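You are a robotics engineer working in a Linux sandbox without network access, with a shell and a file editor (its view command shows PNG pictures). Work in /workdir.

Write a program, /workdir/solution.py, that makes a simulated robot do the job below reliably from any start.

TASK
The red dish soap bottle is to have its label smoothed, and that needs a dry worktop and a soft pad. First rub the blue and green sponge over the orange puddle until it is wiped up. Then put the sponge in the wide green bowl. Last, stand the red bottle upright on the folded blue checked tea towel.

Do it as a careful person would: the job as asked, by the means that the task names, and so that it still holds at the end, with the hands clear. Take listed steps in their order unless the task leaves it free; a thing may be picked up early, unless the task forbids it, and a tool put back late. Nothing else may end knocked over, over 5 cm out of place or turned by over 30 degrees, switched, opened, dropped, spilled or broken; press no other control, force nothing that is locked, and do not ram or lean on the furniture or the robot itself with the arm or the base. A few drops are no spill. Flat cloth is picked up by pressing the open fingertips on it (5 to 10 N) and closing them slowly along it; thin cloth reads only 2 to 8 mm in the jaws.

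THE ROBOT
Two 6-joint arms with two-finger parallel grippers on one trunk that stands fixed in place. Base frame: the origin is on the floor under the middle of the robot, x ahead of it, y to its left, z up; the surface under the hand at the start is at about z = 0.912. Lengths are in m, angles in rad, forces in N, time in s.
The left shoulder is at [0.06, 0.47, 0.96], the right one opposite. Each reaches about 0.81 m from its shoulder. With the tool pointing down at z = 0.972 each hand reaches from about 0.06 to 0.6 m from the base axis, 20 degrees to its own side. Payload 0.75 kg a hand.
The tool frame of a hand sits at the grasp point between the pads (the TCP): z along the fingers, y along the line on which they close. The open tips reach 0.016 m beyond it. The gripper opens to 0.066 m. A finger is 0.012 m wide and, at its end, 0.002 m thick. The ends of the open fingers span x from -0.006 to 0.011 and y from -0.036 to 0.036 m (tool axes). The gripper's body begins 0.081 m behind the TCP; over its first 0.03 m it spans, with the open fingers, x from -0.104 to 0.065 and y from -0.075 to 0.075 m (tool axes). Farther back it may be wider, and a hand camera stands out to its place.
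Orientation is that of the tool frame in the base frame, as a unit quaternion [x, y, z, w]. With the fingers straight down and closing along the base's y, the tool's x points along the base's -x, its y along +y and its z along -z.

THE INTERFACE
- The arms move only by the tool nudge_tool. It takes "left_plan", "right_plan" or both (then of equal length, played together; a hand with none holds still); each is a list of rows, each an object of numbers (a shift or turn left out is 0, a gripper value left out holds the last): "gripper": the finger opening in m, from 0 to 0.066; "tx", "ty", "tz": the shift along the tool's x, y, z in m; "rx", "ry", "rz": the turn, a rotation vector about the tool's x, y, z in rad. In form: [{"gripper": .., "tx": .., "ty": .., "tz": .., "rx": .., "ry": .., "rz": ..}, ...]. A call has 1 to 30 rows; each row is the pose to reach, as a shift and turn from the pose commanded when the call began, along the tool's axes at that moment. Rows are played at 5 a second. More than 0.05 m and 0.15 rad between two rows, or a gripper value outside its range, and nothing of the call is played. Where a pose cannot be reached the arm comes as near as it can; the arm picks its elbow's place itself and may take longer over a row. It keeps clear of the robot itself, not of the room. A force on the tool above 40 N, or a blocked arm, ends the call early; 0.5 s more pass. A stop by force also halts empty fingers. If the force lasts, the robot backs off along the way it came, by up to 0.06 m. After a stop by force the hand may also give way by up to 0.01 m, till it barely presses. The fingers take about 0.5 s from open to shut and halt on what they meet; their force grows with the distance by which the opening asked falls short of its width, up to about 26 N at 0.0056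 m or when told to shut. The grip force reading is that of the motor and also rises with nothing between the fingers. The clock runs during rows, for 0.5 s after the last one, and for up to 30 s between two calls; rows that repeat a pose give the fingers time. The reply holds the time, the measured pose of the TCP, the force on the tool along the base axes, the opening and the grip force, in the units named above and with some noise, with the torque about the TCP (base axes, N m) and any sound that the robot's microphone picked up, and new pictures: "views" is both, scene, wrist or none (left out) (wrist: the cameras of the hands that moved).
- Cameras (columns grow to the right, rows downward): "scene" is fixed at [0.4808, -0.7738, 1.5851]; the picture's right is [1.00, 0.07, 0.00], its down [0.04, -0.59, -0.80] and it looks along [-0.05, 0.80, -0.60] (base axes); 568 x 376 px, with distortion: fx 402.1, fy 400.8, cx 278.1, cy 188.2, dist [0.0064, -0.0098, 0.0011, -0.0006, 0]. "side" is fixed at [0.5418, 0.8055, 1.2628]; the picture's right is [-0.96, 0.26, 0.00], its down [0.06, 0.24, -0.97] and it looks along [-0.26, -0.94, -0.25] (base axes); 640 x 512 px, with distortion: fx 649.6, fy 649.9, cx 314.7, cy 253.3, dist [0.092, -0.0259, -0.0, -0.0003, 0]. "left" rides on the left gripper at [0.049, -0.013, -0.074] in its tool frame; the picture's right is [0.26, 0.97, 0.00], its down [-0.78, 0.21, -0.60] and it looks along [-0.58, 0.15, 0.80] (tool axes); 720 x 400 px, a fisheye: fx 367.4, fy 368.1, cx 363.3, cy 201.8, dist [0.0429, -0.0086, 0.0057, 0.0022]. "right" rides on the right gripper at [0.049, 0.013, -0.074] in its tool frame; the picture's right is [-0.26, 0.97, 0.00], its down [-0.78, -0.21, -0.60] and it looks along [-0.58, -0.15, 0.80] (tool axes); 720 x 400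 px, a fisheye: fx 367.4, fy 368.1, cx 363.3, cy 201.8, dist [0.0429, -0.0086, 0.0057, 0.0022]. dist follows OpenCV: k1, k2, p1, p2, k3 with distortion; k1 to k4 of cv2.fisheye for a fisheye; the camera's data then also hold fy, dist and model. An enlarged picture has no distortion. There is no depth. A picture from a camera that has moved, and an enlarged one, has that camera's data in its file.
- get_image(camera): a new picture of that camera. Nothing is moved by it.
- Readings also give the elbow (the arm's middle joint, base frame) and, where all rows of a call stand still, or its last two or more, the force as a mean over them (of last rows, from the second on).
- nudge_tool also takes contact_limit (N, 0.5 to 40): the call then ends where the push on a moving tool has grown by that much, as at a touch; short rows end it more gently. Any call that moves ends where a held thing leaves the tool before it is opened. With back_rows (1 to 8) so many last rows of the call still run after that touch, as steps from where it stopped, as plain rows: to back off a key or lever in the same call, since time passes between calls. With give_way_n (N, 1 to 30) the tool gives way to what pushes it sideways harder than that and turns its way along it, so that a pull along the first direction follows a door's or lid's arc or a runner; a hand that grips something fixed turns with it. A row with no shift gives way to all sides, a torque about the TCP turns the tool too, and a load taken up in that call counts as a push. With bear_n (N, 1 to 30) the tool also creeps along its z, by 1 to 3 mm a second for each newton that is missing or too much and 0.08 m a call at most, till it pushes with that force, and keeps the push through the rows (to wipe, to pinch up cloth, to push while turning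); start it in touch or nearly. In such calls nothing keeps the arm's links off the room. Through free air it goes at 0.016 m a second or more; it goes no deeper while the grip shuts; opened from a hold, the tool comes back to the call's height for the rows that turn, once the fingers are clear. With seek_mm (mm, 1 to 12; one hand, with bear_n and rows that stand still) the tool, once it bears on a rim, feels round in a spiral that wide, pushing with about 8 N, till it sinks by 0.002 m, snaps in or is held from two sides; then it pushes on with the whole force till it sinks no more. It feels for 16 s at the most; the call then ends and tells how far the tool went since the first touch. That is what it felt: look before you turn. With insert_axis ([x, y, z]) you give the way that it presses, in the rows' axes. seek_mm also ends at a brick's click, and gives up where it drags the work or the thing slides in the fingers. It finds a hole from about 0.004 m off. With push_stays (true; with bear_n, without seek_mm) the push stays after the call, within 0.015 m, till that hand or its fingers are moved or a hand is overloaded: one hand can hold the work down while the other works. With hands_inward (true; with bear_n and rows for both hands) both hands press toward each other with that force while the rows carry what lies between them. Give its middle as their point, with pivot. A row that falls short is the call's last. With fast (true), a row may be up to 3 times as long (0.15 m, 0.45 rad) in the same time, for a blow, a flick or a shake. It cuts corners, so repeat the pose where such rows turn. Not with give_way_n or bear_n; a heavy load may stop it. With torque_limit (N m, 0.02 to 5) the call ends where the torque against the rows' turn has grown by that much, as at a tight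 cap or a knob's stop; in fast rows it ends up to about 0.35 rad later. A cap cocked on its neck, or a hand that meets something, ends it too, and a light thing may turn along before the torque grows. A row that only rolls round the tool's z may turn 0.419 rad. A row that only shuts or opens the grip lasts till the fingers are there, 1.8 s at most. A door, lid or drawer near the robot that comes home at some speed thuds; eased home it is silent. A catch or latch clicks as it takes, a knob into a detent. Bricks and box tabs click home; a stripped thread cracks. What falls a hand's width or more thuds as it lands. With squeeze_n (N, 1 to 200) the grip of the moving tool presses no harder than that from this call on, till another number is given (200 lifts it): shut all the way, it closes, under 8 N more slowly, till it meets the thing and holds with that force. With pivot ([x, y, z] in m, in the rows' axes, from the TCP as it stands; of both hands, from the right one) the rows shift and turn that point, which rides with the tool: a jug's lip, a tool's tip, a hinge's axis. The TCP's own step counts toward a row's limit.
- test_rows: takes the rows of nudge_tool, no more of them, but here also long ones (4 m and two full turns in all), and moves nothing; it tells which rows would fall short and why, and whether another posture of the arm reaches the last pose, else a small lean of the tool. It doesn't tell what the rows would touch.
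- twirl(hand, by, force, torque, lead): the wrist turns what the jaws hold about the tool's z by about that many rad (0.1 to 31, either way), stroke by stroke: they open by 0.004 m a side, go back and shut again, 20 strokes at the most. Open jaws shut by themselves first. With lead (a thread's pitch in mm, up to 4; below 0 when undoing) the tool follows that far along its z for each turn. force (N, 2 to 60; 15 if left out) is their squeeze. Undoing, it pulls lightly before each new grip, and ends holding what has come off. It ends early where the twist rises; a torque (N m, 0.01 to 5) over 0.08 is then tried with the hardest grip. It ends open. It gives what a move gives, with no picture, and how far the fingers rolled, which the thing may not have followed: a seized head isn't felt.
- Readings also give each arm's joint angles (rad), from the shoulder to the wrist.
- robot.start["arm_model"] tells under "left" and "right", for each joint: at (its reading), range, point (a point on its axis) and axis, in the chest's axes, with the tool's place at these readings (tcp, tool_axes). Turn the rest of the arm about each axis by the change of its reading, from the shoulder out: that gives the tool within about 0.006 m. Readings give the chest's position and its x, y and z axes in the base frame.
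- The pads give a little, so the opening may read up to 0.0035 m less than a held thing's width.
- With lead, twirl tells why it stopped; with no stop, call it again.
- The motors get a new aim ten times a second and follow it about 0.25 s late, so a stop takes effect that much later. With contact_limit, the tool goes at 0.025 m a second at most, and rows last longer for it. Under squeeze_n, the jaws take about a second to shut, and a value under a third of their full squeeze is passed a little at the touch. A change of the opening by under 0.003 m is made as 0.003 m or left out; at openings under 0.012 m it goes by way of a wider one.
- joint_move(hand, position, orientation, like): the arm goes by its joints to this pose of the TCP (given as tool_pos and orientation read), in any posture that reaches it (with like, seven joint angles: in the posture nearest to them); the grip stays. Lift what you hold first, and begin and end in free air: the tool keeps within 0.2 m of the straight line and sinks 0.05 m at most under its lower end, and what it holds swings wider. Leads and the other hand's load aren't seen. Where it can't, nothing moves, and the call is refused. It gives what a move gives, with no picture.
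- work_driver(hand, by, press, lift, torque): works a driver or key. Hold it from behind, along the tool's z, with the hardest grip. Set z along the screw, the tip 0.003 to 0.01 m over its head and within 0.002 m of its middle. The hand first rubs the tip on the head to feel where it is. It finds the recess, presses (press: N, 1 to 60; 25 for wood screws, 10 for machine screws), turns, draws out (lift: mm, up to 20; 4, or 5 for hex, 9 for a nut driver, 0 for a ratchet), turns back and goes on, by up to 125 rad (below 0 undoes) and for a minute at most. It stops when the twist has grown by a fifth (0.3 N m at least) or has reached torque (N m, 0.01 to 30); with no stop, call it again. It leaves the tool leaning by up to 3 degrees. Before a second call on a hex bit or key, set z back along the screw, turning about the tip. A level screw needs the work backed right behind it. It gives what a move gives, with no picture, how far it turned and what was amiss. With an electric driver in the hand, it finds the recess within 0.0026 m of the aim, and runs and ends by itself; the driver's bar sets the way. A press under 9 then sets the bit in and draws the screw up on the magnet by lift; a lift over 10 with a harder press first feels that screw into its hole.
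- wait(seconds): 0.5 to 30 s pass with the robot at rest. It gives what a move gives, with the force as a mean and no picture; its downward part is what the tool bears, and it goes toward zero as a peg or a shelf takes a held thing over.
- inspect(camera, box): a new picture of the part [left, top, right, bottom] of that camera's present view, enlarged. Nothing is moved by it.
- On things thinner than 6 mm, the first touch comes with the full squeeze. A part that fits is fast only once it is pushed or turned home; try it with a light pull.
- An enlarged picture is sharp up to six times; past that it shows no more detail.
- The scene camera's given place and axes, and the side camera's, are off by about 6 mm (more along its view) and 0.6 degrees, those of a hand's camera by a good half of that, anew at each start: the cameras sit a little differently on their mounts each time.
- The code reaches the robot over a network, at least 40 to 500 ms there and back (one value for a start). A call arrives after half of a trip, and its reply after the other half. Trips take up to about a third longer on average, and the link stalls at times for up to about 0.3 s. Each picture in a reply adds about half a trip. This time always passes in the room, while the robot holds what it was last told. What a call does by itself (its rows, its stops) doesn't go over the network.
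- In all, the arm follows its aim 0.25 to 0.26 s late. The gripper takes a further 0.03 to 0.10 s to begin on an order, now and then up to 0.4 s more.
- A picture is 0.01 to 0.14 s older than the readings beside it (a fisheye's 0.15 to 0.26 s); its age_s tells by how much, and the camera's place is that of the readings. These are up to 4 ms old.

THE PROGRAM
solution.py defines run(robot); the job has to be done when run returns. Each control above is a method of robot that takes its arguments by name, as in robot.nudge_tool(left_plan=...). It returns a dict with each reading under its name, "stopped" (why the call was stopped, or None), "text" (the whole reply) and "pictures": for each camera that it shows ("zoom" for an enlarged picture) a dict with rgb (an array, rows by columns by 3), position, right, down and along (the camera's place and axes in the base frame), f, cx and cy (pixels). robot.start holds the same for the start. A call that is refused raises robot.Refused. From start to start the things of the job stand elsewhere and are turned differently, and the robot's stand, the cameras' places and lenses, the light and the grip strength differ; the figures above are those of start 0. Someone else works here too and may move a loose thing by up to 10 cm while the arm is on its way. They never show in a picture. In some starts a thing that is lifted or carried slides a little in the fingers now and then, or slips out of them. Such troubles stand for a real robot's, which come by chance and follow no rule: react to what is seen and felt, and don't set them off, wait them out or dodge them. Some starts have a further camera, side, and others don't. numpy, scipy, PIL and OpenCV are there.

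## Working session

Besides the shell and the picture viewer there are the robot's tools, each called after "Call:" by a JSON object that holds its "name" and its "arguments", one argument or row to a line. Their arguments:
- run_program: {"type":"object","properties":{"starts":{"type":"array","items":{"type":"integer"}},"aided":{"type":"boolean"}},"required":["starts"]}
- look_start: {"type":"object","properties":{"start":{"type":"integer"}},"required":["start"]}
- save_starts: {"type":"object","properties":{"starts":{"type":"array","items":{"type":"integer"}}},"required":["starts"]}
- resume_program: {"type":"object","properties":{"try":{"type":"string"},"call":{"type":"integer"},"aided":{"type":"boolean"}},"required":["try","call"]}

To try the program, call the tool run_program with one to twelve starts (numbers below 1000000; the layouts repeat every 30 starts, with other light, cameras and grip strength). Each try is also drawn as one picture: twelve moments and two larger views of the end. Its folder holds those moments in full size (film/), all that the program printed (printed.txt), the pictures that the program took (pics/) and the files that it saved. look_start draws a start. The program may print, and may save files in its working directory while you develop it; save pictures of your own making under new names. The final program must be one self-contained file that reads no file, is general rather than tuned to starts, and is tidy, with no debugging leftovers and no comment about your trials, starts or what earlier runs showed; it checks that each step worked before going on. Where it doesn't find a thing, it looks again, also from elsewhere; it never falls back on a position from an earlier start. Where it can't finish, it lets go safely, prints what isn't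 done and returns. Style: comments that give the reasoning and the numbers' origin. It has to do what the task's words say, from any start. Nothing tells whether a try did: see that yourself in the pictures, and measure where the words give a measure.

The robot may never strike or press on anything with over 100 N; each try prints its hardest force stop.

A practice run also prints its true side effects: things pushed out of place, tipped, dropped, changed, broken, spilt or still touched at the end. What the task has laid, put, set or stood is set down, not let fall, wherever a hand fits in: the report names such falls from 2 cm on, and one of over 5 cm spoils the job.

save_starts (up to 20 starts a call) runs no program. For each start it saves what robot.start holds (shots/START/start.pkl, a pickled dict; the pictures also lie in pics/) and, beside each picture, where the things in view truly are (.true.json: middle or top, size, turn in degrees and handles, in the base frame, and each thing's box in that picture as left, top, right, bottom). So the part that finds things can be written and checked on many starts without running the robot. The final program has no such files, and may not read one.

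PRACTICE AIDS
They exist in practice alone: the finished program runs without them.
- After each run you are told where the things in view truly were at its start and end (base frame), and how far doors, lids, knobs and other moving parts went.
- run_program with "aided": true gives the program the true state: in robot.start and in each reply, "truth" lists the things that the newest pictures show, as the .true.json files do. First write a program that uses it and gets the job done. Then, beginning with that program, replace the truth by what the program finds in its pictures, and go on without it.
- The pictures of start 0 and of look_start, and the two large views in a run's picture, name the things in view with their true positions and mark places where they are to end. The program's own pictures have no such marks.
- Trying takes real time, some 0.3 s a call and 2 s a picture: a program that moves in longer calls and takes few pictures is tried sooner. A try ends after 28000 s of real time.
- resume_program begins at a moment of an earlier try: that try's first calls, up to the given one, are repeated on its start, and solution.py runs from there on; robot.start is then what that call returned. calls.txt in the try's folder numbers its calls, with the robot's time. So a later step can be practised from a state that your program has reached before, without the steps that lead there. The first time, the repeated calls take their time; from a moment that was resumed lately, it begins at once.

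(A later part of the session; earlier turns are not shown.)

```bash
cd /workdir && ls dev dev/src runs && cat dev/build.sh && cat dev/src/a_geometry.py
```

```text
dev:
b.png
build.sh
dbg_01_b.jpg
dbg_02_b.jpg
dbg_03_b.jpg
dbg_04_b.jpg
dbg_05_b.jpg
exp1.py
exp2.py
exp3.py
exp4.py
exp5.py
exp6.py
exp7.py
geo.py
kin.py
log.sh
mont.py
probe.py
s0.png
s1.png
s2.png
sheet.py
src
t1.py
t10.py
t11.py
t12.py
t13.py
t2.py
t20.py
t3.py
t4.py
t5.py
t6.py
t7.py
t8.py
t9.py

dev/src:
a_geometry.py
b_vision.py
c_arm.py
d_task.py
z_debug.py

runs:
003_start0
004_start0
005_start0
006_start0
007_start0
008_start0
009_start0
009_start17
009_start3
009_start6
010_start6
011_start17
011_start3
011_start6
012_start6
013_start17
#!/bin/bash
# build.sh [final]: join the sources; "final" drops the debug lines.
cd /workdir
if [ "$1" = final ]; then cat dev/src/[a-d]_*.py | grep -v '#D$' > solution.py
else cat dev/src/[a-d]_*.py dev/src/z_debug.py > solution.py; fi
python3 -m py_compile solution.py && rm -rf __pycache__ && wc -l solution.py
import itertools
import re
from typing import NamedTuple

import cv2
import numpy as np
from scipy.optimize import least_squares
from scipy.spatial import KDTree
from scipy.spatial.transform import Rotation

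# ---------------------------------------------------------------------------------------------
# Dimensions (m). The robot's come from its data sheet and arm model, the things' were measured
# in pictures. Where a thing stands is always found anew.
# ---------------------------------------------------------------------------------------------
TABLE = 0.912
UP = np.array([0.0, 0.0, 1.0])
SHOULDER = {"left": np.array([0.06, 0.47, 0.96]), "right": np.array([0.06, -0.47, 0.96])}
UPPER_ARM, FOREARM, HAND = 0.3058, 0.300, 0.1997
OPEN = 0.066

SPONGE_L, SPONGE_W, SPONGE_H, SPONGE_PAD, SPONGE_CORNER = 0.0935, 0.063, 0.029, 0.0045, 0.008
BOWL_R, BOWL_H, BOWL_FOOT_R, BOWL_FLOOR = 0.114, 0.045, 0.05, 0.008
# The towel lies 3 mm thick, but its fold stands higher.
TOWEL_L, TOWEL_W, TOWEL_H, TOWEL_FOLD = 0.325, 0.23, 0.003, 0.016
# The red part of the bottle as ovals: height, half width, half thickness, squareness.
BOTTLE = np.array([[0.004, 0.038, 0.023, 2.6], [0.107, 0.039, 0.024, 2.6], [0.122, 0.039, 0.024, 2.6],
                   [0.133, 0.0376, 0.023, 2.5], [0.1876, 0.014, 0.014, 2.0]])
NECK_R, CAP_R, NOZZLE_R, CAP_LOW, CAP_HIGH, BOTTLE_H = 0.0128, 0.0151, 0.0095, 0.195, 0.210, 0.225


def turn(axis, angle):
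    return Rotation.from_euler(axis, angle).as_matrix()


def from_vector(rotation_vector):
    return Rotation.from_rotvec(rotation_vector).as_matrix()


def to_vector(rotation):
    return Rotation.from_matrix(rotation).as_rotvec()


def unit(v):
    return v / np.maximum(np.linalg.norm(v, axis=-1, keepdims=True), 1e-12)


def level(angle):
    return np.array([np.cos(angle), np.sin(angle), 0.0])


def bearing(v):
    return float(np.arctan2(v[1], v[0]))


def at_height(point, height):
    """The point of the same x and y that lies `height` over the worktop."""
    return np.array([point[0], point[1], TABLE + height])


def apart(a, b):
    """Distance along the worktop."""
    return float(np.hypot(a[0] - b[0], a[1] - b[1]))


def box(xs, ys, zs):
    return np.stack(np.meshgrid(xs, ys, zs, indexing="ij"), axis=-1).reshape(-1, 3).astype(float)


def oval(z, a, b, squareness=2.0, n=32):
    """A level superellipse."""
    t = np.arange(n) * 2 * np.pi / n
    ring = np.c_[np.cos(t), np.sin(t)]
    return np.c_[np.sign(ring) * abs(ring) ** (2 / squareness) * [a, b], np.full(n, z)]


def rounded_rectangle(length, width, corner, z):
    t = (np.arange(24) + 0.5) * 2 * np.pi / 24
    centres = np.c_[np.sign(np.cos(t)) * (length / 2 - corner), np.sign(np.sin(t)) * (width / 2 - corner)]
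    return np.c_[centres + corner * np.c_[np.cos(t), np.sin(t)], np.full(24, z)]


def hull_of(xy):
    return xy[cv2.convexHull(xy.astype(np.float32), returnPoints=False).ravel()]


def beyond_hull(hull, xy):
    """How far each point lies outside a convex outline (negative: inside)."""
    edges = np.roll(hull, -1, axis=0) - hull
    normals = unit(np.c_[edges[:, 1], -edges[:, 0]])
    return (xy @ normals.T - (hull * normals).sum(axis=1)).max(axis=1)
```

```bash
cd /workdir && cat dev/src/b_vision.py
```

```text
# ---------------------------------------------------------------------------------------------
# Pictures
# ---------------------------------------------------------------------------------------------
class View:
    """A picture, its camera, its colour maps, and the bodies that stand in its way."""

    def __init__(self, picture, pose=None):
        self.rgb = picture["rgb"]
        self.height, self.width = self.rgb.shape[:2]
        self.focal = np.array([picture["f"], picture.get("fy", picture["f"])], float)
        self.middle = np.array([picture["cx"], picture["cy"]], float)
        self.fisheye = picture.get("model") == "fisheye"
        self.dist = np.array(picture.get("dist", np.zeros(5)), float)
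        self.position, self.axes = pose or self.given_pose(picture)
        self.screens = []
        self.smooth = smooth = cv2.GaussianBlur(self.rgb.astype(np.float32), (0, 0), 0.8)
        # Worktop and robot are grey and fill most of the darker half: they give the colour cast.
        sample = smooth[::6, ::6].reshape(-1, 3) + 1
        grey = sample.mean(axis=1)
        dull = (np.ptp(sample, axis=1) < 0.35 * grey) & (grey < np.percentile(grey, 70))
        cast = np.median(sample[dull] / grey[dull, None], axis=0) if dull.sum() > 100 else np.ones(3)
        red, green, blue = np.moveaxis(smooth / cast.astype(np.float32), 2, 0)
        self.light = (red + green + blue) / 3
        # Signed maps for finding edges, in grey levels.
        self.greenness = green - np.maximum(red, blue)
        self.coolness = np.maximum(green, blue) - red
        self.redness = red - np.maximum(green, blue)
        # Over the bare worktop's, the puddle's warmth is 0.5, that of a film left of it 0.1 to 0.3.
        self.warmth = (red - blue) / (self.light + 10)
        # Masks by ratios, which don't depend on the light's strength. Typical ratios: pad 0.18
        # and bowl 0.4 green, bottle 0.6 red, puddle 0.24 red and 0.5 against blue, worktop 0.
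        red_ratio = self.redness / (red + 10)
        self.green = self.greenness > 0.075 * (green + 10)
        self.blue = (blue - red > 0.17 * (blue + 10)) & (blue > green)
        self.red = (red_ratio > 0.4) & (green - blue < 0.15 * red)
        self.orange = (red_ratio > 0.07) & (green - blue > 0.09 * (red + 10)) & (red - blue > 0.22 * (red + 10))

    @staticmethod
    def given_pose(picture):
        axes = np.array([picture["right"], picture["down"], picture["along"]], float).T
        return np.array(picture["position"], float), Rotation.from_matrix(axes).as_matrix()

    def flat(self, points):
        """Points in the distortion-free image plane, where straight edges stay straight."""
        local = (np.atleast_2d(points) - self.position) @ self.axes
        return local[:, :2] / np.maximum(local[:, 2:], 0.003)

    def pixels(self, xy):
        k = self.dist
        r2 = (xy ** 2).sum(axis=-1, keepdims=True)
        if self.fisheye:
            r = np.sqrt(r2) + 1e-9
            t = np.arctan(r)
            xy = xy / r * t * (1 + k[0] * t ** 2 + k[1] * t ** 4 + k[2] * t ** 6 + k[3] * t ** 8)
        else:
            # The polynomial folds back far outside the picture, so it is held at its rim's value.
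            r2 = np.minimum(r2, 1.5)
            x, y = xy[..., :1], xy[..., 1:]
            skew = np.concatenate([2 * k[2] * x * y + k[3] * (r2 + 2 * x * x),
                                   2 * k[3] * x * y + k[2] * (r2 + 2 * y * y)], axis=-1)
            xy = xy * (1 + k[0] * r2 + k[1] * r2 ** 2 + k[4] * r2 ** 3) + skew * (r2 < 1.5)
        return xy * self.focal + self.middle

    def project(self, points):
        return self.pixels(self.flat(points))

    def read(self, image, uv):
        """The image's values at pixels of any array shape; zero outside the picture."""
        maps = np.clip(uv, -9, 9999).astype(np.float32).reshape(-1, uv.shape[-2], 2)
        values = cv2.remap(image.astype(np.float32, copy=False), maps, None, cv2.INTER_LINEAR)
        return values.reshape(uv.shape[:-1] + image.shape[2:])

    def framed(self, uv):
        return (uv > 2).all(axis=1) & (uv < [self.width - 3, self.height - 3]).all(axis=1)

    def open_at(self, xy, distance, margin=0.0):
        """Which image-plane points, at that distance, lie in the picture and behind no screen."""
        free = self.framed(self.pixels(xy))
        for body in self.screens:
            if ((body - self.position) @ self.axes[:, 2]).max() < 0.01:
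                continue
            nearest = np.linalg.norm(body - self.position, axis=1).min()
            outline = hull_of(self.flat(body))
            near = free & (distance > nearest)
            near &= (xy > outline.min(axis=0) - margin).all(axis=1) & (xy < outline.max(axis=0) + margin).all(axis=1)
            if len(outline) > 2 and near.any():
                free[near] = beyond_hull(outline, xy[near]) > margin
        return free

    def sees(self, points):
        points = np.atleast_2d(points)
        return self.open_at(self.flat(points), np.linalg.norm(points - self.position, axis=1))

    def covers(self, body, points, margin=0.0):
        """Which points appear within the outline of a convex body, grown by `margin` m."""
        reach = np.linalg.norm(body.mean(axis=0) - self.position)
        return beyond_hull(hull_of(self.flat(body)), self.flat(points)) < margin / reach


class Plan:
    """A picture redrawn from above, for things of a known height over the worktop."""

    CELL = 0.004
    # All of the worktop that either hand can reach.
    X, Y = np.arange(0.15, 0.88, CELL), np.arange(-0.62, 0.66, CELL)

    def __init__(self, view, height):
        x, y = np.meshgrid(self.X, self.Y, indexing="ij")
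        self.view, self.shape = view, x.shape
        self.points = np.c_[x.ravel(), y.ravel(), np.full(x.size, TABLE + height)]
        self.uv = view.project(self.points).reshape(self.shape + (2,))
        self.seen = view.sees(self.points).reshape(self.shape)

    def draw(self, mask):
        return self.view.read(mask, self.uv)

    def within(self, body, margin):
        return self.view.covers(body, self.points, margin).reshape(self.shape)

    def best_match(self, inside, outside, depth_of, size, rim, yaws):
        """Slide a shape over the plan: `inside` votes within it, `outside` in a rim round it.

        Returns the score (1 at best), the place and the yaw.
        """
        n = int((size / 2 + rim) / self.CELL) + 1
        x, y = np.mgrid[-n:n + 1, -n:n + 1] * self.CELL
        inside, outside = inside.astype(np.float32), outside.astype(np.float32)
        best = (-np.inf, None, 0.0)
        for yaw in yaws:
            depth = depth_of(x * np.cos(yaw) + y * np.sin(yaw), y * np.cos(yaw) - x * np.sin(yaw))
            body, band = (depth > 0).astype(np.float32), ((depth <= 0) & (depth > -rim)).astype(np.float32)
            score = cv2.filter2D(inside, -1, body / body.sum(), borderType=cv2.BORDER_CONSTANT)
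            score += cv2.filter2D(outside, -1, band / band.sum(), borderType=cv2.BORDER_CONSTANT)
            if score.max() > best[0]:
                best = (float(score.max()), self.points[score.argmax()], yaw)
        return best


def rectangle_depth(length, width):
    return lambda x, y: np.minimum(length / 2 - abs(x), width / 2 - abs(y))


class Part(NamedTuple):
    """A convex body whose outline shows in a picture, except where it runs within `covers`."""
    body: np.ndarray
    # A map that drops by at least `contrast` at the outline, or a colour picture that changes so.
    feature: np.ndarray
    contrast: float
    covers: list = []


def edge_points(view, part, reach, count=64):
    """Search across a part's expected outline, `reach` pixels either way, for its edge.

    Returns the edge points in the image plane, and how many places were open to view.
    """
    body, feature, contrast, covers = part
    outline = hull_of(view.flat(body))
    sides = np.roll(outline, -1, axis=0) - outline
    ends = np.cumsum(np.linalg.norm(sides, axis=1))
    along = (np.arange(count) + 0.5) * ends[-1] / count
    side = np.searchsorted(ends, along)
    tangent = unit(sides[side])
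    xy = outline[side] + sides[side] - tangent * (ends[side] - along)[:, None]
    # A pixel of a fisheye covers more of the image plane the farther out it lies.
    normal = np.c_[tangent[:, 1], -tangent[:, 0]]
    pixel = 1e-4 / np.linalg.norm(view.pixels(xy + 1e-4 * normal) - view.pixels(xy), axis=1)[:, None]
    steps = np.arange(-reach - 2, reach + 2.1, 0.5)
    lines = xy[:, None] + steps[:, None] * (normal * pixel)[:, None]
    profile = sum(view.read(feature, view.pixels(lines + k * (tangent * pixel)[:, None])) for k in (-1, 0, 1)) / 3
    drop = profile[:, :-8] + profile[:, 2:-6] - profile[:, 6:-2] - profile[:, 8:]
    if feature.ndim == 3:
        drop = np.linalg.norm(drop, axis=2)
    at = (drop * (1 - 0.4 * (steps[4:-4] / reach) ** 2)).argmax(axis=1)
    rows = np.arange(count)
    found = lines[rows, at + 4]
    distance, margin = np.linalg.norm(body.mean(axis=0) - view.position), 4 / view.focal[0]
    is_open = view.open_at(xy, distance, margin)
    for other in covers:
        is_open &= beyond_hull(hull_of(view.flat(other)), xy) > 0
    good = is_open & view.open_at(found, distance, margin) & (drop[rows, at] / 2 > contrast)
    return found[good], int(is_open.sum())


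def fit_outline(view, parts, guess, spread, reaches):
    """Fit a model's outlines to the picture's edges.

    parts(x) lists the model's parts for the parameters x, and `spread` is how far each parameter
    may be from `guess`. Returns x and the share of the open outline that lies on an edge.
    """
    guess, spread = np.asarray(guess, float), np.asarray(spread, float)
    x, share = guess, 0.0
    for reach in reaches:
        edges = [edge_points(view, part, reach) for part in parts(x)]
        if sum(len(found) for found, _ in edges) < 10:
            return x, 0.0

        def misses(scaled):
            return view.focal[0] * np.concatenate([beyond_hull(hull_of(view.flat(part.body)), found)
                                                   for part, (found, _) in zip(parts(guess + scaled * spread), edges)])

        def residuals(scaled):
            # A logarithmic loss, so that edges of other things hardly count.
            soft = max(1.0, reach / 5)
            miss = misses(scaled) / soft
            return np.r_[np.sign(miss) * np.sqrt(np.log1p(miss ** 2)) * 0.7, scaled]

        scaled = least_squares(residuals, (x - guess) / spread, method="lm", max_nfev=120, xtol=1e-3, ftol=1e-3).x
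        x = guess + scaled * spread
        share = float((abs(misses(scaled)) < 2.5).sum() / max(20, sum(n for _, n in edges)))
    return x, share


# ---------------------------------------------------------------------------------------------
# The things
# ---------------------------------------------------------------------------------------------
class Thing:
    """Where something stands: the middle of its underside, its axes, and how well that fitted."""

    def __init__(self, place, yaw=0.0, fit=1.0, lean=(0.0, 0.0)):
        self.place, self.yaw, self.fit, self.lean = np.array(place, float), float(yaw), fit, np.array(lean)
        self.axes = from_vector([lean[0], lean[1], 0.0]) @ turn("z", yaw)

    def put(self, points):
        return self.place + points @ self.axes.T


def slab(low, high):
    return np.vstack([rounded_rectangle(SPONGE_L, SPONGE_W, SPONGE_CORNER, z) for z in (low, high)])


def ovals(rows):
    return np.vstack([oval(*row) for row in rows])


SPONGE_BODY, PAD_BODY = slab(0.0, SPONGE_H), slab(SPONGE_H - SPONGE_PAD, SPONGE_H)
BOWL_BODY = ovals([(BOWL_H, BOWL_R, BOWL_R, 2.0, 48), (0.0, BOWL_FOOT_R, BOWL_FOOT_R)])
# Belly, shoulder, neck, cap and nozzle overlap, as each has to be convex.
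BOTTLE_PIECES = [ovals(BOTTLE[:3]), ovals(BOTTLE[1:5]),
                 ovals([(CAP_LOW - 0.015, NECK_R, NECK_R), (CAP_LOW + 0.005, NECK_R, NECK_R)]),
                 ovals([(CAP_LOW, CAP_R, CAP_R), (CAP_HIGH, CAP_R, CAP_R)]),
                 ovals([(CAP_LOW + 0.005, NOZZLE_R, NOZZLE_R), (BOTTLE_H - 0.004, NOZZLE_R, NOZZLE_R),
                        (BOTTLE_H, NOZZLE_R - 0.002, NOZZLE_R - 0.002)])]
BOTTLE_BODY = np.vstack(BOTTLE_PIECES)


def find_bowl(view):
    plan = Plan(view, BOWL_H)
    green = plan.draw(view.green)
    score, place, _ = plan.best_match(green - 0.5 * (1 - green) * plan.seen, -green,
                                      lambda x, y: BOWL_R - np.hypot(x, y), 2 * BOWL_R, 0.02, [0.0])
    if score < 0.3:
        return None
    x, share = fit_outline(view, lambda x: [Part(Thing(at_height(x, 0)).put(BOWL_BODY), view.greenness, 12)],
                           place[:2], [0.02, 0.02], [6, 3])
    return Thing(at_height(x, 0), fit=share) if share > 0.3 else Thing(at_height(place, 0), fit=share)


def sponge_parts(view, sponge):
    return [Part(sponge.put(PAD_BODY), view.greenness, 4), Part(sponge.put(SPONGE_BODY), view.coolness, 6)]


def find_sponge(view, bowl, height=0.0):
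    """The sponge, `height` over the worktop: a pad-sized green patch that isn't part of the bowl."""
    plan = Plan(view, height + SPONGE_H - SPONGE_PAD / 2)
    counts = ~plan.within(bowl.put(BOWL_BODY), 0.004) if bowl else np.ones(plan.shape, bool)
    green = plan.draw(view.green) * counts
    score, place, yaw = plan.best_match(green - 0.5 * (1 - green) * (plan.seen & counts), -green,
                                        rectangle_depth(SPONGE_L, SPONGE_W), np.hypot(SPONGE_L, SPONGE_W),
                                        0.012, np.radians(np.arange(0, 180, 10)))
    if score < 0.35:
        return None
    x, share = fit_outline(view, lambda x: sponge_parts(view, Thing(at_height(x, height), x[2])),
                           [place[0], place[1], yaw], [0.01, 0.01, 0.3], [6, 4, 3])
    return Thing(at_height(x, height), x[2], share)


def refine_sponge(view, sponge, shift=0.008, lean=0.06, reaches=(24, 14, 8, 4, 3)):
    """The sponge's whole pose from a hand's camera, in the terms of that arm's readings.

    The hand leans by up to 6 degrees from its reading, so the sponge seems to lean the other way.
    """
    x, share = fit_outline(view, lambda x: sponge_parts(view, Thing(x[:3], x[3], lean=x[4:])),
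                           [*sponge.place, sponge.yaw, *sponge.lean], [shift] * 3 + [0.15, lean, lean], reaches)
    return Thing(x[:3], x[3], share, x[4:])


def find_towel(view):
    """The checked towel: a rectangle of its size in which blue and white alternate."""
    plan = Plan(view, TOWEL_H)
    blue = plan.draw(view.blue)
    cloth = cv2.morphologyEx((blue > 0.5).astype(np.uint8), cv2.MORPH_CLOSE, np.ones((7, 7), np.uint8)) > 0
    # Over one repeat of the check (3.6 cm) its white pales the blue; plain blue things stay deep.
    cloth &= cv2.blur(plan.draw(view.coolness), (9, 9)) < 0.65 * cv2.blur(plan.draw(view.light), (9, 9))
    score, place, yaw = plan.best_match(cloth - 1.0 * (~cloth & plan.seen), -1.0 * cloth,
                                        rectangle_depth(TOWEL_L, TOWEL_W), np.hypot(TOWEL_L, TOWEL_W),
                                        0.03, np.radians(np.arange(0, 180, 6)))
    return Thing(at_height(place, 0), yaw, score) if score > 0.2 else None


def bottle_score(view, places, yaw):
    """For each place, how much of a standing bottle is red, less the red beside and above it."""
    # The label, between the first two heights, is white.
    heights = np.array([0.015, 0.105, 0.12, 0.135, 0.15, 0.162, 0.174, 0.186])
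    across = unit(np.cross(places - view.position, UP))
    facing = (across @ level(yaw))[:, None]
    wide, thick = (np.interp(heights, BOTTLE[:, 0], BOTTLE[:, k]) for k in (1, 2))
    half = np.sqrt((wide * facing) ** 2 + thick ** 2 * (1 - facing ** 2))
    axis = places[:, None] + heights[:, None] * UP
    # A hand's camera has only the bottle's top in its picture.
    shown = view.framed(view.project(axis.reshape(-1, 3))).reshape(len(places), -1)

    def red_at(offsets):
        points = axis + offsets[..., None] * across[:, None]
        red = view.read(view.red, view.project(points.reshape(-1, 3)).reshape(len(places), -1, 2))
        return (red * shown).sum(axis=1) / np.maximum(shown.sum(axis=1), 3)

    inside = np.mean([red_at(k * half) for k in (-0.75, 0, 0.75)], axis=0)
    beside = np.mean([red_at(k * (half + 0.008)) for k in (-1, 1)], axis=0)
    return inside - beside - 0.3 * view.read(view.red, view.project(places + (CAP_HIGH + 0.005) * UP)[:, None])[:, 0]


def matt_redness(view, place):
    """The redness without the gleams on a bottle at that place, which are up to 6 mm wide."""
    size = int(0.003 * view.focal[0] / np.linalg.norm(place + CAP_LOW * UP - view.position)) * 2 + 3
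    return cv2.morphologyEx(view.redness, cv2.MORPH_CLOSE, cv2.getStructuringElement(cv2.MORPH_ELLIPSE, (size, size)))


def bottle_parts(view, redness, bottle):
    belly, shoulder, neck, cap, nozzle = (bottle.put(piece) for piece in BOTTLE_PIECES)
    return [Part(belly, redness, 15, [shoulder]), Part(shoulder, redness, 15, [belly, neck, cap]),
            Part(neck, redness, 15, [shoulder, cap]), Part(cap, view.smooth, 15, [nozzle]),
            Part(nozzle, view.smooth, 15, [cap])]


def find_bottle(view, heights=(0.0,)):
    """The bottle, if it stands upright with its foot at about one of these heights."""
    places = box(Plan.X[::2], Plan.Y[::2], TABLE + np.array(heights))
    places = places[view.read(view.red, view.project(places + 0.17 * UP).reshape(len(Plan.X[::2]), -1, 2)).ravel() > 0.5]
    places = places[np.linalg.norm(places + CAP_LOW * UP - view.position, axis=1) > 0.06][:30000]
    if not len(places):
        return None
    best, reach = None, 14 if view.fisheye else 6
    for yaw in np.radians([0, 45, 90, 135]):
        scores = bottle_score(view, places, yaw)
        if scores.max() < 0.45:
            continue
        place = places[scores.argmax()]
        redness = matt_redness(view, place)
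        x, share = fit_outline(view, lambda x: bottle_parts(view, redness, Thing(x[:3], x[3]))[:4],
                               [*place, yaw], [0.02, 0.02, np.ptp(heights) / 3 + 1e-4, 0.6], [reach, reach * 2 // 3, 3])
        share *= bottle_score(view, x[None, :3], x[3])[0]
        if best is None or share > best.fit:
            best = Thing(x[:3], x[3], share)
    return best if best and best.fit > 0.25 else None


def refine_bottle(view, bottle):
    """The bottle's whole pose from a hand's camera; it is fitted by the cap, which is to be held."""
    def posed(x, fit=1.0):
        return Thing(x[:3] - Thing(np.zeros(3), x[3], lean=x[4:]).put(CAP_LOW * UP), x[3], fit, x[4:])

    redness = matt_redness(view, bottle.place)
    return posed(*fit_outline(view, lambda x: bottle_parts(view, redness, posed(x))[1:],
                              [*bottle.put(CAP_LOW * UP), bottle.yaw, *bottle.lean],
                              [0.008] * 3 + [0.4, 0.03, 0.03], (20, 12, 7, 4, 3)))


def find_puddle(view):
    """The puddle, with its worktop points: the most vividly orange patch of a puddle's size."""
    plan = Plan(view, 0.0)
    # Red and green blur to orange along the bottle's edge; an opening takes such seams away.
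    orange = cv2.morphologyEx(((plan.draw(view.orange) > 0.5) & plan.seen).astype(np.uint8),
                              cv2.MORPH_OPEN, np.ones((3, 3), np.uint8))
    vivid = plan.draw(view.redness / (view.light + 10))
    count, labels = cv2.connectedComponents(orange)
    # The puddle's vividness is 0.3 to 0.5, that of wood up to 0.2, of a dried stain 0.12. Where
    # the bottle mirrors the bowl it looks orange too, but that is over 0.65.
    best, most = None, 0.22
    for label in range(1, count):
        patch = labels == label
        if 0.0008 < patch.sum() * Plan.CELL ** 2 < 0.008 and most < np.percentile(vivid[patch], 70) < 0.62:
            best, most = patch, np.percentile(vivid[patch], 70)
    print('vivid', most) if VERBOSE else 0  #D
    if best is None:
        return None
    # The fit is the share of its border that is in view: where that is hidden, it may go on.
    border = (cv2.dilate(best.astype(np.uint8), np.ones((5, 5), np.uint8)) > 0) & ~best
    puddle = Thing(plan.points[best.ravel()].mean(axis=0), fit=float(plan.seen[border].mean()))
    puddle.points = plan.points[best.ravel()]
    return puddle


def puddle_offset(view, puddle):
    """From where a camera sees the puddle to where it is known to be, or None if it is hidden.

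    The known shape is slid over the picture, so that a part of the puddle is enough.
    """
    plan = Plan(view, 0.0)
    orange = (plan.draw(view.orange) > 0.5) & plan.seen
    near = np.linalg.norm(plan.points - puddle.place, axis=1).reshape(plan.shape) < 0.1
    cells = KDTree(puddle.points[:, :2] - puddle.place[:2])
    score, place, _ = plan.best_match(near * (orange - 0.5 * (plan.seen & ~orange)), -1.0 * orange,
                                      lambda x, y: 0.75 * Plan.CELL - cells.query(np.stack([x, y], axis=-1))[0],
                                      2 * np.linalg.norm(cells.data, axis=1).max() + 0.01, 0.01, [0.0])
    print('puddle offset', score, puddle.place - place)  #D
    return puddle.place - place if score > 0.25 else None
```

```bash
cd /workdir && cat dev/src/c_arm.py dev/src/z_debug.py
```

```text
# ---------------------------------------------------------------------------------------------
# The arms
# ---------------------------------------------------------------------------------------------
def tool_axes(heading, tilt):
    """Fingers tilted from straight down toward `heading`, closing level, the camera below them."""
    along = level(heading) * np.sin(tilt) - UP * np.cos(tilt)
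    closing = level(heading + np.pi / 2)
    return np.c_[np.cross(closing, along), closing, along]


def beam(a, b, radius):
    across = unit(np.cross(b - a, [0.01, 0.0, 1.0]))
    third = unit(np.cross(b - a, across))
    return np.array([end + radius * (i * across + j * third) for end in (a, b) for i in (-1, 1) for j in (-1, 1)])


# The corners of a finger's end and the slopes of its edges per metre back from it, in tool axes
# with y counted outward from the pad: the camera side, the far side, and the outer edge.
TIP_NEAR, TIP_FAR = np.array([0.0078, 0.0, 0.016]), np.array([-0.0025, 0.0, 0.016])
EDGE_NEAR, EDGE_FAR = np.array([0.172, 0.131, -1.0]), np.array([-0.364, 0.101, -1.0])
EDGE_OUTER = np.array([0.172, 0.535, -1.0])
FINGER = np.vstack([TIP_NEAR, TIP_FAR, TIP_NEAR + [0, 0.002, 0], TIP_FAR + [0, 0.002, 0],
                    TIP_NEAR + 0.066 * EDGE_NEAR, TIP_FAR + 0.066 * EDGE_FAR,
                    box([-0.02, 0.02], [0.039], [-0.05]), box([-0.02, 0.02], [0.008, 0.036], [-0.075])])
# The rail, the motor block with the wrist, the mount on the far side, and the camera.
HAND_PARTS = [box([-0.025, 0.025], [-0.075, 0.075], [-0.075, -0.10]), box([-0.04, 0.025], [-0.03, 0.03], [-0.10, -0.22]),
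              box([-0.11, -0.04], [-0.028, 0.028], [-0.085, -0.135]), box([0.025, 0.066], [-0.028, 0.028], [-0.066, -0.092])]


def fingers(opening):
    return [(FINGER + [0, opening / 2, 0]) * [1, side, 1] for side in (-1, 1)]


def hand_points(opening):
    """Points spread over the hand, in tool axes, for clearances."""
    blends = np.linspace(0, 1, 7)[:, None, None, None]
    points = np.vstack([(blends * part[:, None] + (1 - blends) * part[None]).reshape(-1, 3)
                        for part in fingers(opening) + HAND_PARTS])
    return points[np.unique(np.round(points / 0.008), axis=0, return_index=True)[1]]


def camera_offset(view):
    """How far a hand's camera sits from its given place, from the open fingers' edges in `view`.

    `view` has its pose in tool axes. The mount differs by some millimetres from start to start,
    which is as much as the play between the sponge and the open fingers.
    """
    edges = [(TIP_NEAR, TIP_FAR, 2), (TIP_FAR, TIP_FAR + 0.036 * EDGE_FAR, 5),
             (TIP_NEAR + [0, 0.001, 0], TIP_NEAR + [0, 0.001, 0] + 0.036 * EDGE_OUTER, 5),
             (TIP_NEAR + 0.008 * EDGE_NEAR, TIP_NEAR + 0.04 * EDGE_NEAR, 3)]
    points, ways = [], []
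    for side in (-1, 1):
        for start, end, pieces in edges:
            t = (np.arange(8 * pieces)[:, None] + 0.5) / (8 * pieces)
            points.append((start + (end - start) * t + [0, OPEN / 2, 0]) * [1, side, 1])
            ways.append(np.tile((end - start) * [1, side, 1], (len(t), 1)))
    points, ways = np.vstack(points), np.vstack(ways)
    tangent = unit(view.project(points + 0.01 * ways) - view.project(points))
    offset = np.zeros(3)
    for blur, span, steps in ((2.0, 0.011, 23), (1.2, 0.0015, 9), (1.2, 0.0004, 5)):
        image = cv2.GaussianBlur(np.log(view.rgb.astype(np.float32) + 12), (0, 0), blur)
        tries = offset + box(*[np.linspace(-span, span, steps)] * 3)
        uv = view.project((points - tries[:, None]).reshape(-1, 3)).reshape(len(tries), -1, 2)
        slope = (view.read(cv2.Sobel(image, cv2.CV_32F, 0, 1, scale=blur / 8), uv) * tangent[:, :1]
                 - view.read(cv2.Sobel(image, cv2.CV_32F, 1, 0, scale=blur / 8), uv) * tangent[:, 1:])
        # Averaging along short pieces cancels the worktop's speckle; strong edges are capped.
        strength = np.linalg.norm(slope.reshape(len(tries), -1, 8, 3).mean(axis=2), axis=2)
        offset = tries[(strength / (strength + 0.12)).mean(axis=1).argmax()]
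    return offset


class Arm:
    """One arm: its readings, its geometry, and moves that allow for its joints' friction."""

    # A moving waist, shoulder or elbow trails its command by about this much (rad). Taken a
    # little short of the measured 0.003, 0.014 and 0.011, so that corrections don't overshoot.
    FRICTION = np.array([0.002, 0.011, 0.0085])
    # The wrist stays 1 cm short of the stretched arm, and away from the waist's axis.
    FAR, NEAR = UPPER_ARM + FOREARM - 0.010, 0.10

    def __init__(self, robot, side):
        self.robot, self.side, self.shoulder = robot, side, SHOULDER[side]
        self.lag = np.zeros(3)
        self.update(robot.start)
        picture = robot.start["pictures"][side]
        position, axes = View.given_pose(picture)
        position, self.camera_axes = (position - self.position) @ self.axes, self.axes.T @ axes
        self.camera_position = position + camera_offset(View(picture, (position, self.camera_axes)))

    def update(self, reply):
        self.position = np.array(reply[self.side + "_tool_pos"], float)
        self.axes = Rotation.from_quat(reply[self.side + "_orientation"]).as_matrix()
        self.opening = reply[self.side + "_gripper_width"]
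        self.squeeze = reply[self.side + "_grasp_force"]
        self.elbow = np.array(reply[self.side + "_elbow"], float)
        self.angles = [float(angle) for angle in reply[self.side + "_joint angles"]]

    def put(self, points):
        return self.position + points @ self.axes.T

    def camera_pose(self):
        return self.put(self.camera_position), self.axes @ self.camera_axes

    def bodies(self):
        """The arm as convex bodies in the base frame."""
        wrist = self.position - HAND * self.axes[:, 2]
        return ([self.put(part) for part in fingers(self.opening) + HAND_PARTS]
                + [beam(self.shoulder, self.elbow, 0.045), beam(self.elbow, wrist, 0.035)])

    def joints(self, position, axes):
        """Waist, shoulder and elbow angles for a tool pose, with the elbow up."""
        w = position - HAND * axes[:, 2] - self.shoulder
        bend = np.arccos(np.clip((w @ w - UPPER_ARM ** 2 - FOREARM ** 2) / (2 * UPPER_ARM * FOREARM), -1, 1))
        dip = -np.arctan2(w[2], np.hypot(w[0], w[1])) - np.arctan2(FOREARM * np.sin(bend), UPPER_ARM + FOREARM * np.cos(bend))
        return np.array([bearing(w), dip, bend])

    def shifted(self, position, axes, change):
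        """Where a tool pose goes if waist, shoulder and elbow turn by `change`."""
        def links(q):
            upper, fore = turn("z", q[0]) @ turn("y", q[1]), turn("z", q[0]) @ turn("y", q[1] + q[2])
            return UPPER_ARM * upper[:, 0] + FOREARM * fore[:, 0], fore

        q = self.joints(position, axes)
        (wrist, fore), (new_wrist, new_fore) = links(q), links(q + change)
        new_axes = new_fore @ fore.T @ axes
        return position + new_wrist - wrist + HAND * (new_axes - axes)[:, 2], new_axes

    def reaches(self, position, axes, spare=0.0):
        w = position - HAND * axes[:, 2] - self.shoulder
        return np.linalg.norm(w) < self.FAR - spare and np.hypot(w[0], w[1]) > self.NEAR

    def heading_to(self, point):
        return bearing(point - self.shoulder)

    def line(self, position, axes, step=0.03, start=None, spin=0.11):
        """Poses along the straight way to a pose, `step` m and `spin` rad apart at most."""
        p0, a0 = start or (self.position, self.axes)
        way = to_vector(a0.T @ axes)
        count = int(max(1, np.ceil(np.linalg.norm(position - p0) / step), np.ceil(np.linalg.norm(way) / spin)))
        return [(p0 + (position - p0) * k / count, a0 @ from_vector(way * k / count)) for k in range(1, count + 1)]

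    def follow(self, poses, grip=None, hold=0, **options):
        """Run through tool poses, as they are to be read.

        Returns why it stopped early, or None, and the poses that are left then.
        Rows count from the commanded pose, which leads the reading by the joints' lag. Each row
        leads by the lag that the joints will have on their way to it.
        """
        poses = list(poses) + [poses[-1]] * hold
        for first in range(0, len(poses), 30):
            start_q, start_lag = self.joints(self.position, self.axes), self.lag
            origin, origin_axes = self.shifted(self.position, self.axes, self.lag)
            rows, q, lag = [], start_q, self.lag
            for position, axes in poses[first:first + 30]:
                change = self.joints(position, axes) - q
                # A joint that is to turn by less than one count of its encoder is left alone.
                moves = abs(change) > 0.0015
                lag, q = np.where(moves, np.sign(change) * self.FRICTION, lag), q + change * moves
                aim, aim_axes = self.shifted(position, axes, lag)
                values = [*(aim - origin) @ origin_axes, *to_vector(origin_axes.T @ aim_axes)]
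                rows.append(dict(zip(("tx", "ty", "tz", "rx", "ry", "rz"), map(float, values))))
            if grip is not None:
                rows[0]["gripper"] = grip
            reply = self.robot.nudge_tool(**{self.side + "_plan": rows}, **options)
            self.update(reply)
            trace(self, reply, poses[first:first + 30][-1], options)  #D
            # A joint that didn't budge has used up less of its dead band than was meant.
            turned = self.joints(self.position, self.axes) - start_q
            stuck = abs(turned) < 0.002
            self.lag = np.where(stuck, np.clip(lag + q - start_q - turned, -self.FRICTION, self.FRICTION), lag)
            if reply["stopped"]:
                # A stop makes the measured pose the commanded one.
                self.lag = np.zeros(3)
                row = re.search(r"row (\d+)", reply["stopped"])
                return reply["stopped"], poses[first + (int(row[1]) - 1 if row else 0):]
            # Friction and load account for 2 cm at most.
            if np.linalg.norm(self.position - position) > 0.035:
                return "it fell short", poses[first:]
        return None, []

    def swing(self, position, axes):
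        """Go to a pose by the joints. Along a line, the arm stalls where its wrist is straight."""
        reply = self.robot.joint_move(hand=self.side, position=position.tolist(), like=self.angles,
                                      orientation=Rotation.from_matrix(axes).as_quat().tolist())
        self.update(reply)
        trace(self, reply, (position, axes), {'swing': 1})  #D
        self.lag = np.clip(self.joints(position, axes) - self.joints(self.position, self.axes), -self.FRICTION, self.FRICTION)

    def grip(self, opening, **options):
        """Set the fingers, and give them time to get there."""
        self.follow([(self.position, self.axes)], grip=opening, hold=4, **options)


VERBOSE = False
np.set_printoptions(precision=4, suppress=True, linewidth=220)
def trace(arm, reply, goal, options):
    e = arm.position - goal[0]
    print(f"  [{reply['time']:.1f} {arm.side[0]}] p {arm.position} err {(e*1000).round(1)} rot {np.degrees(to_vector(arm.axes @ goal[1].T)).round(1)} F {reply[arm.side+'_wrist_force']} w {arm.opening} g {reply[arm.side+'_grasp_force']} q {np.round(reply[arm.side+'_joint angles'],2)[[0,1,3,4,5,6]]} {reply['stopped'] or ''} { {k: v for k, v in options.items() if k != 'insert_axis'} or ''}")
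    extra = [l for l in reply['text'].split('\n') if not l.startswith(('left', 'right', 'time', 'chest', 'stopped', 'stops so'))]
    if np.linalg.norm(e) > 0.03: print('TEXT', reply['text'].replace('\n', ' | '))
    if extra: print('     ', ' | '.join(extra)[:300])
def show(name, view, bodies):
    im = view.rgb[:, :, ::-1].copy()
    for b in bodies:
        h = hull_of(view.flat(b)); h2 = np.roll(h, -1, 0)
        uv = view.pixels((h[:, None] + (h2 - h)[:, None] * np.linspace(0, 1, 8)[:, None]).reshape(-1, 2))
        cv2.polylines(im, [np.clip(uv * 16, -3e4, 3e4).astype(np.int32)], True, (0, 255, 255), 1, cv2.LINE_AA, 4)
    show.n = getattr(show, 'n', 0) + 1
    cv2.imwrite(f'dbg_{show.n:02d}_{name}.jpg', im, [1, 92])
def tell(name, t):
    print(name, None if t is None else f'{t.place} yaw {np.degrees(t.yaw):.1f} lean {np.degrees(t.lean).round(1)} fit {t.fit:.2f}')
```

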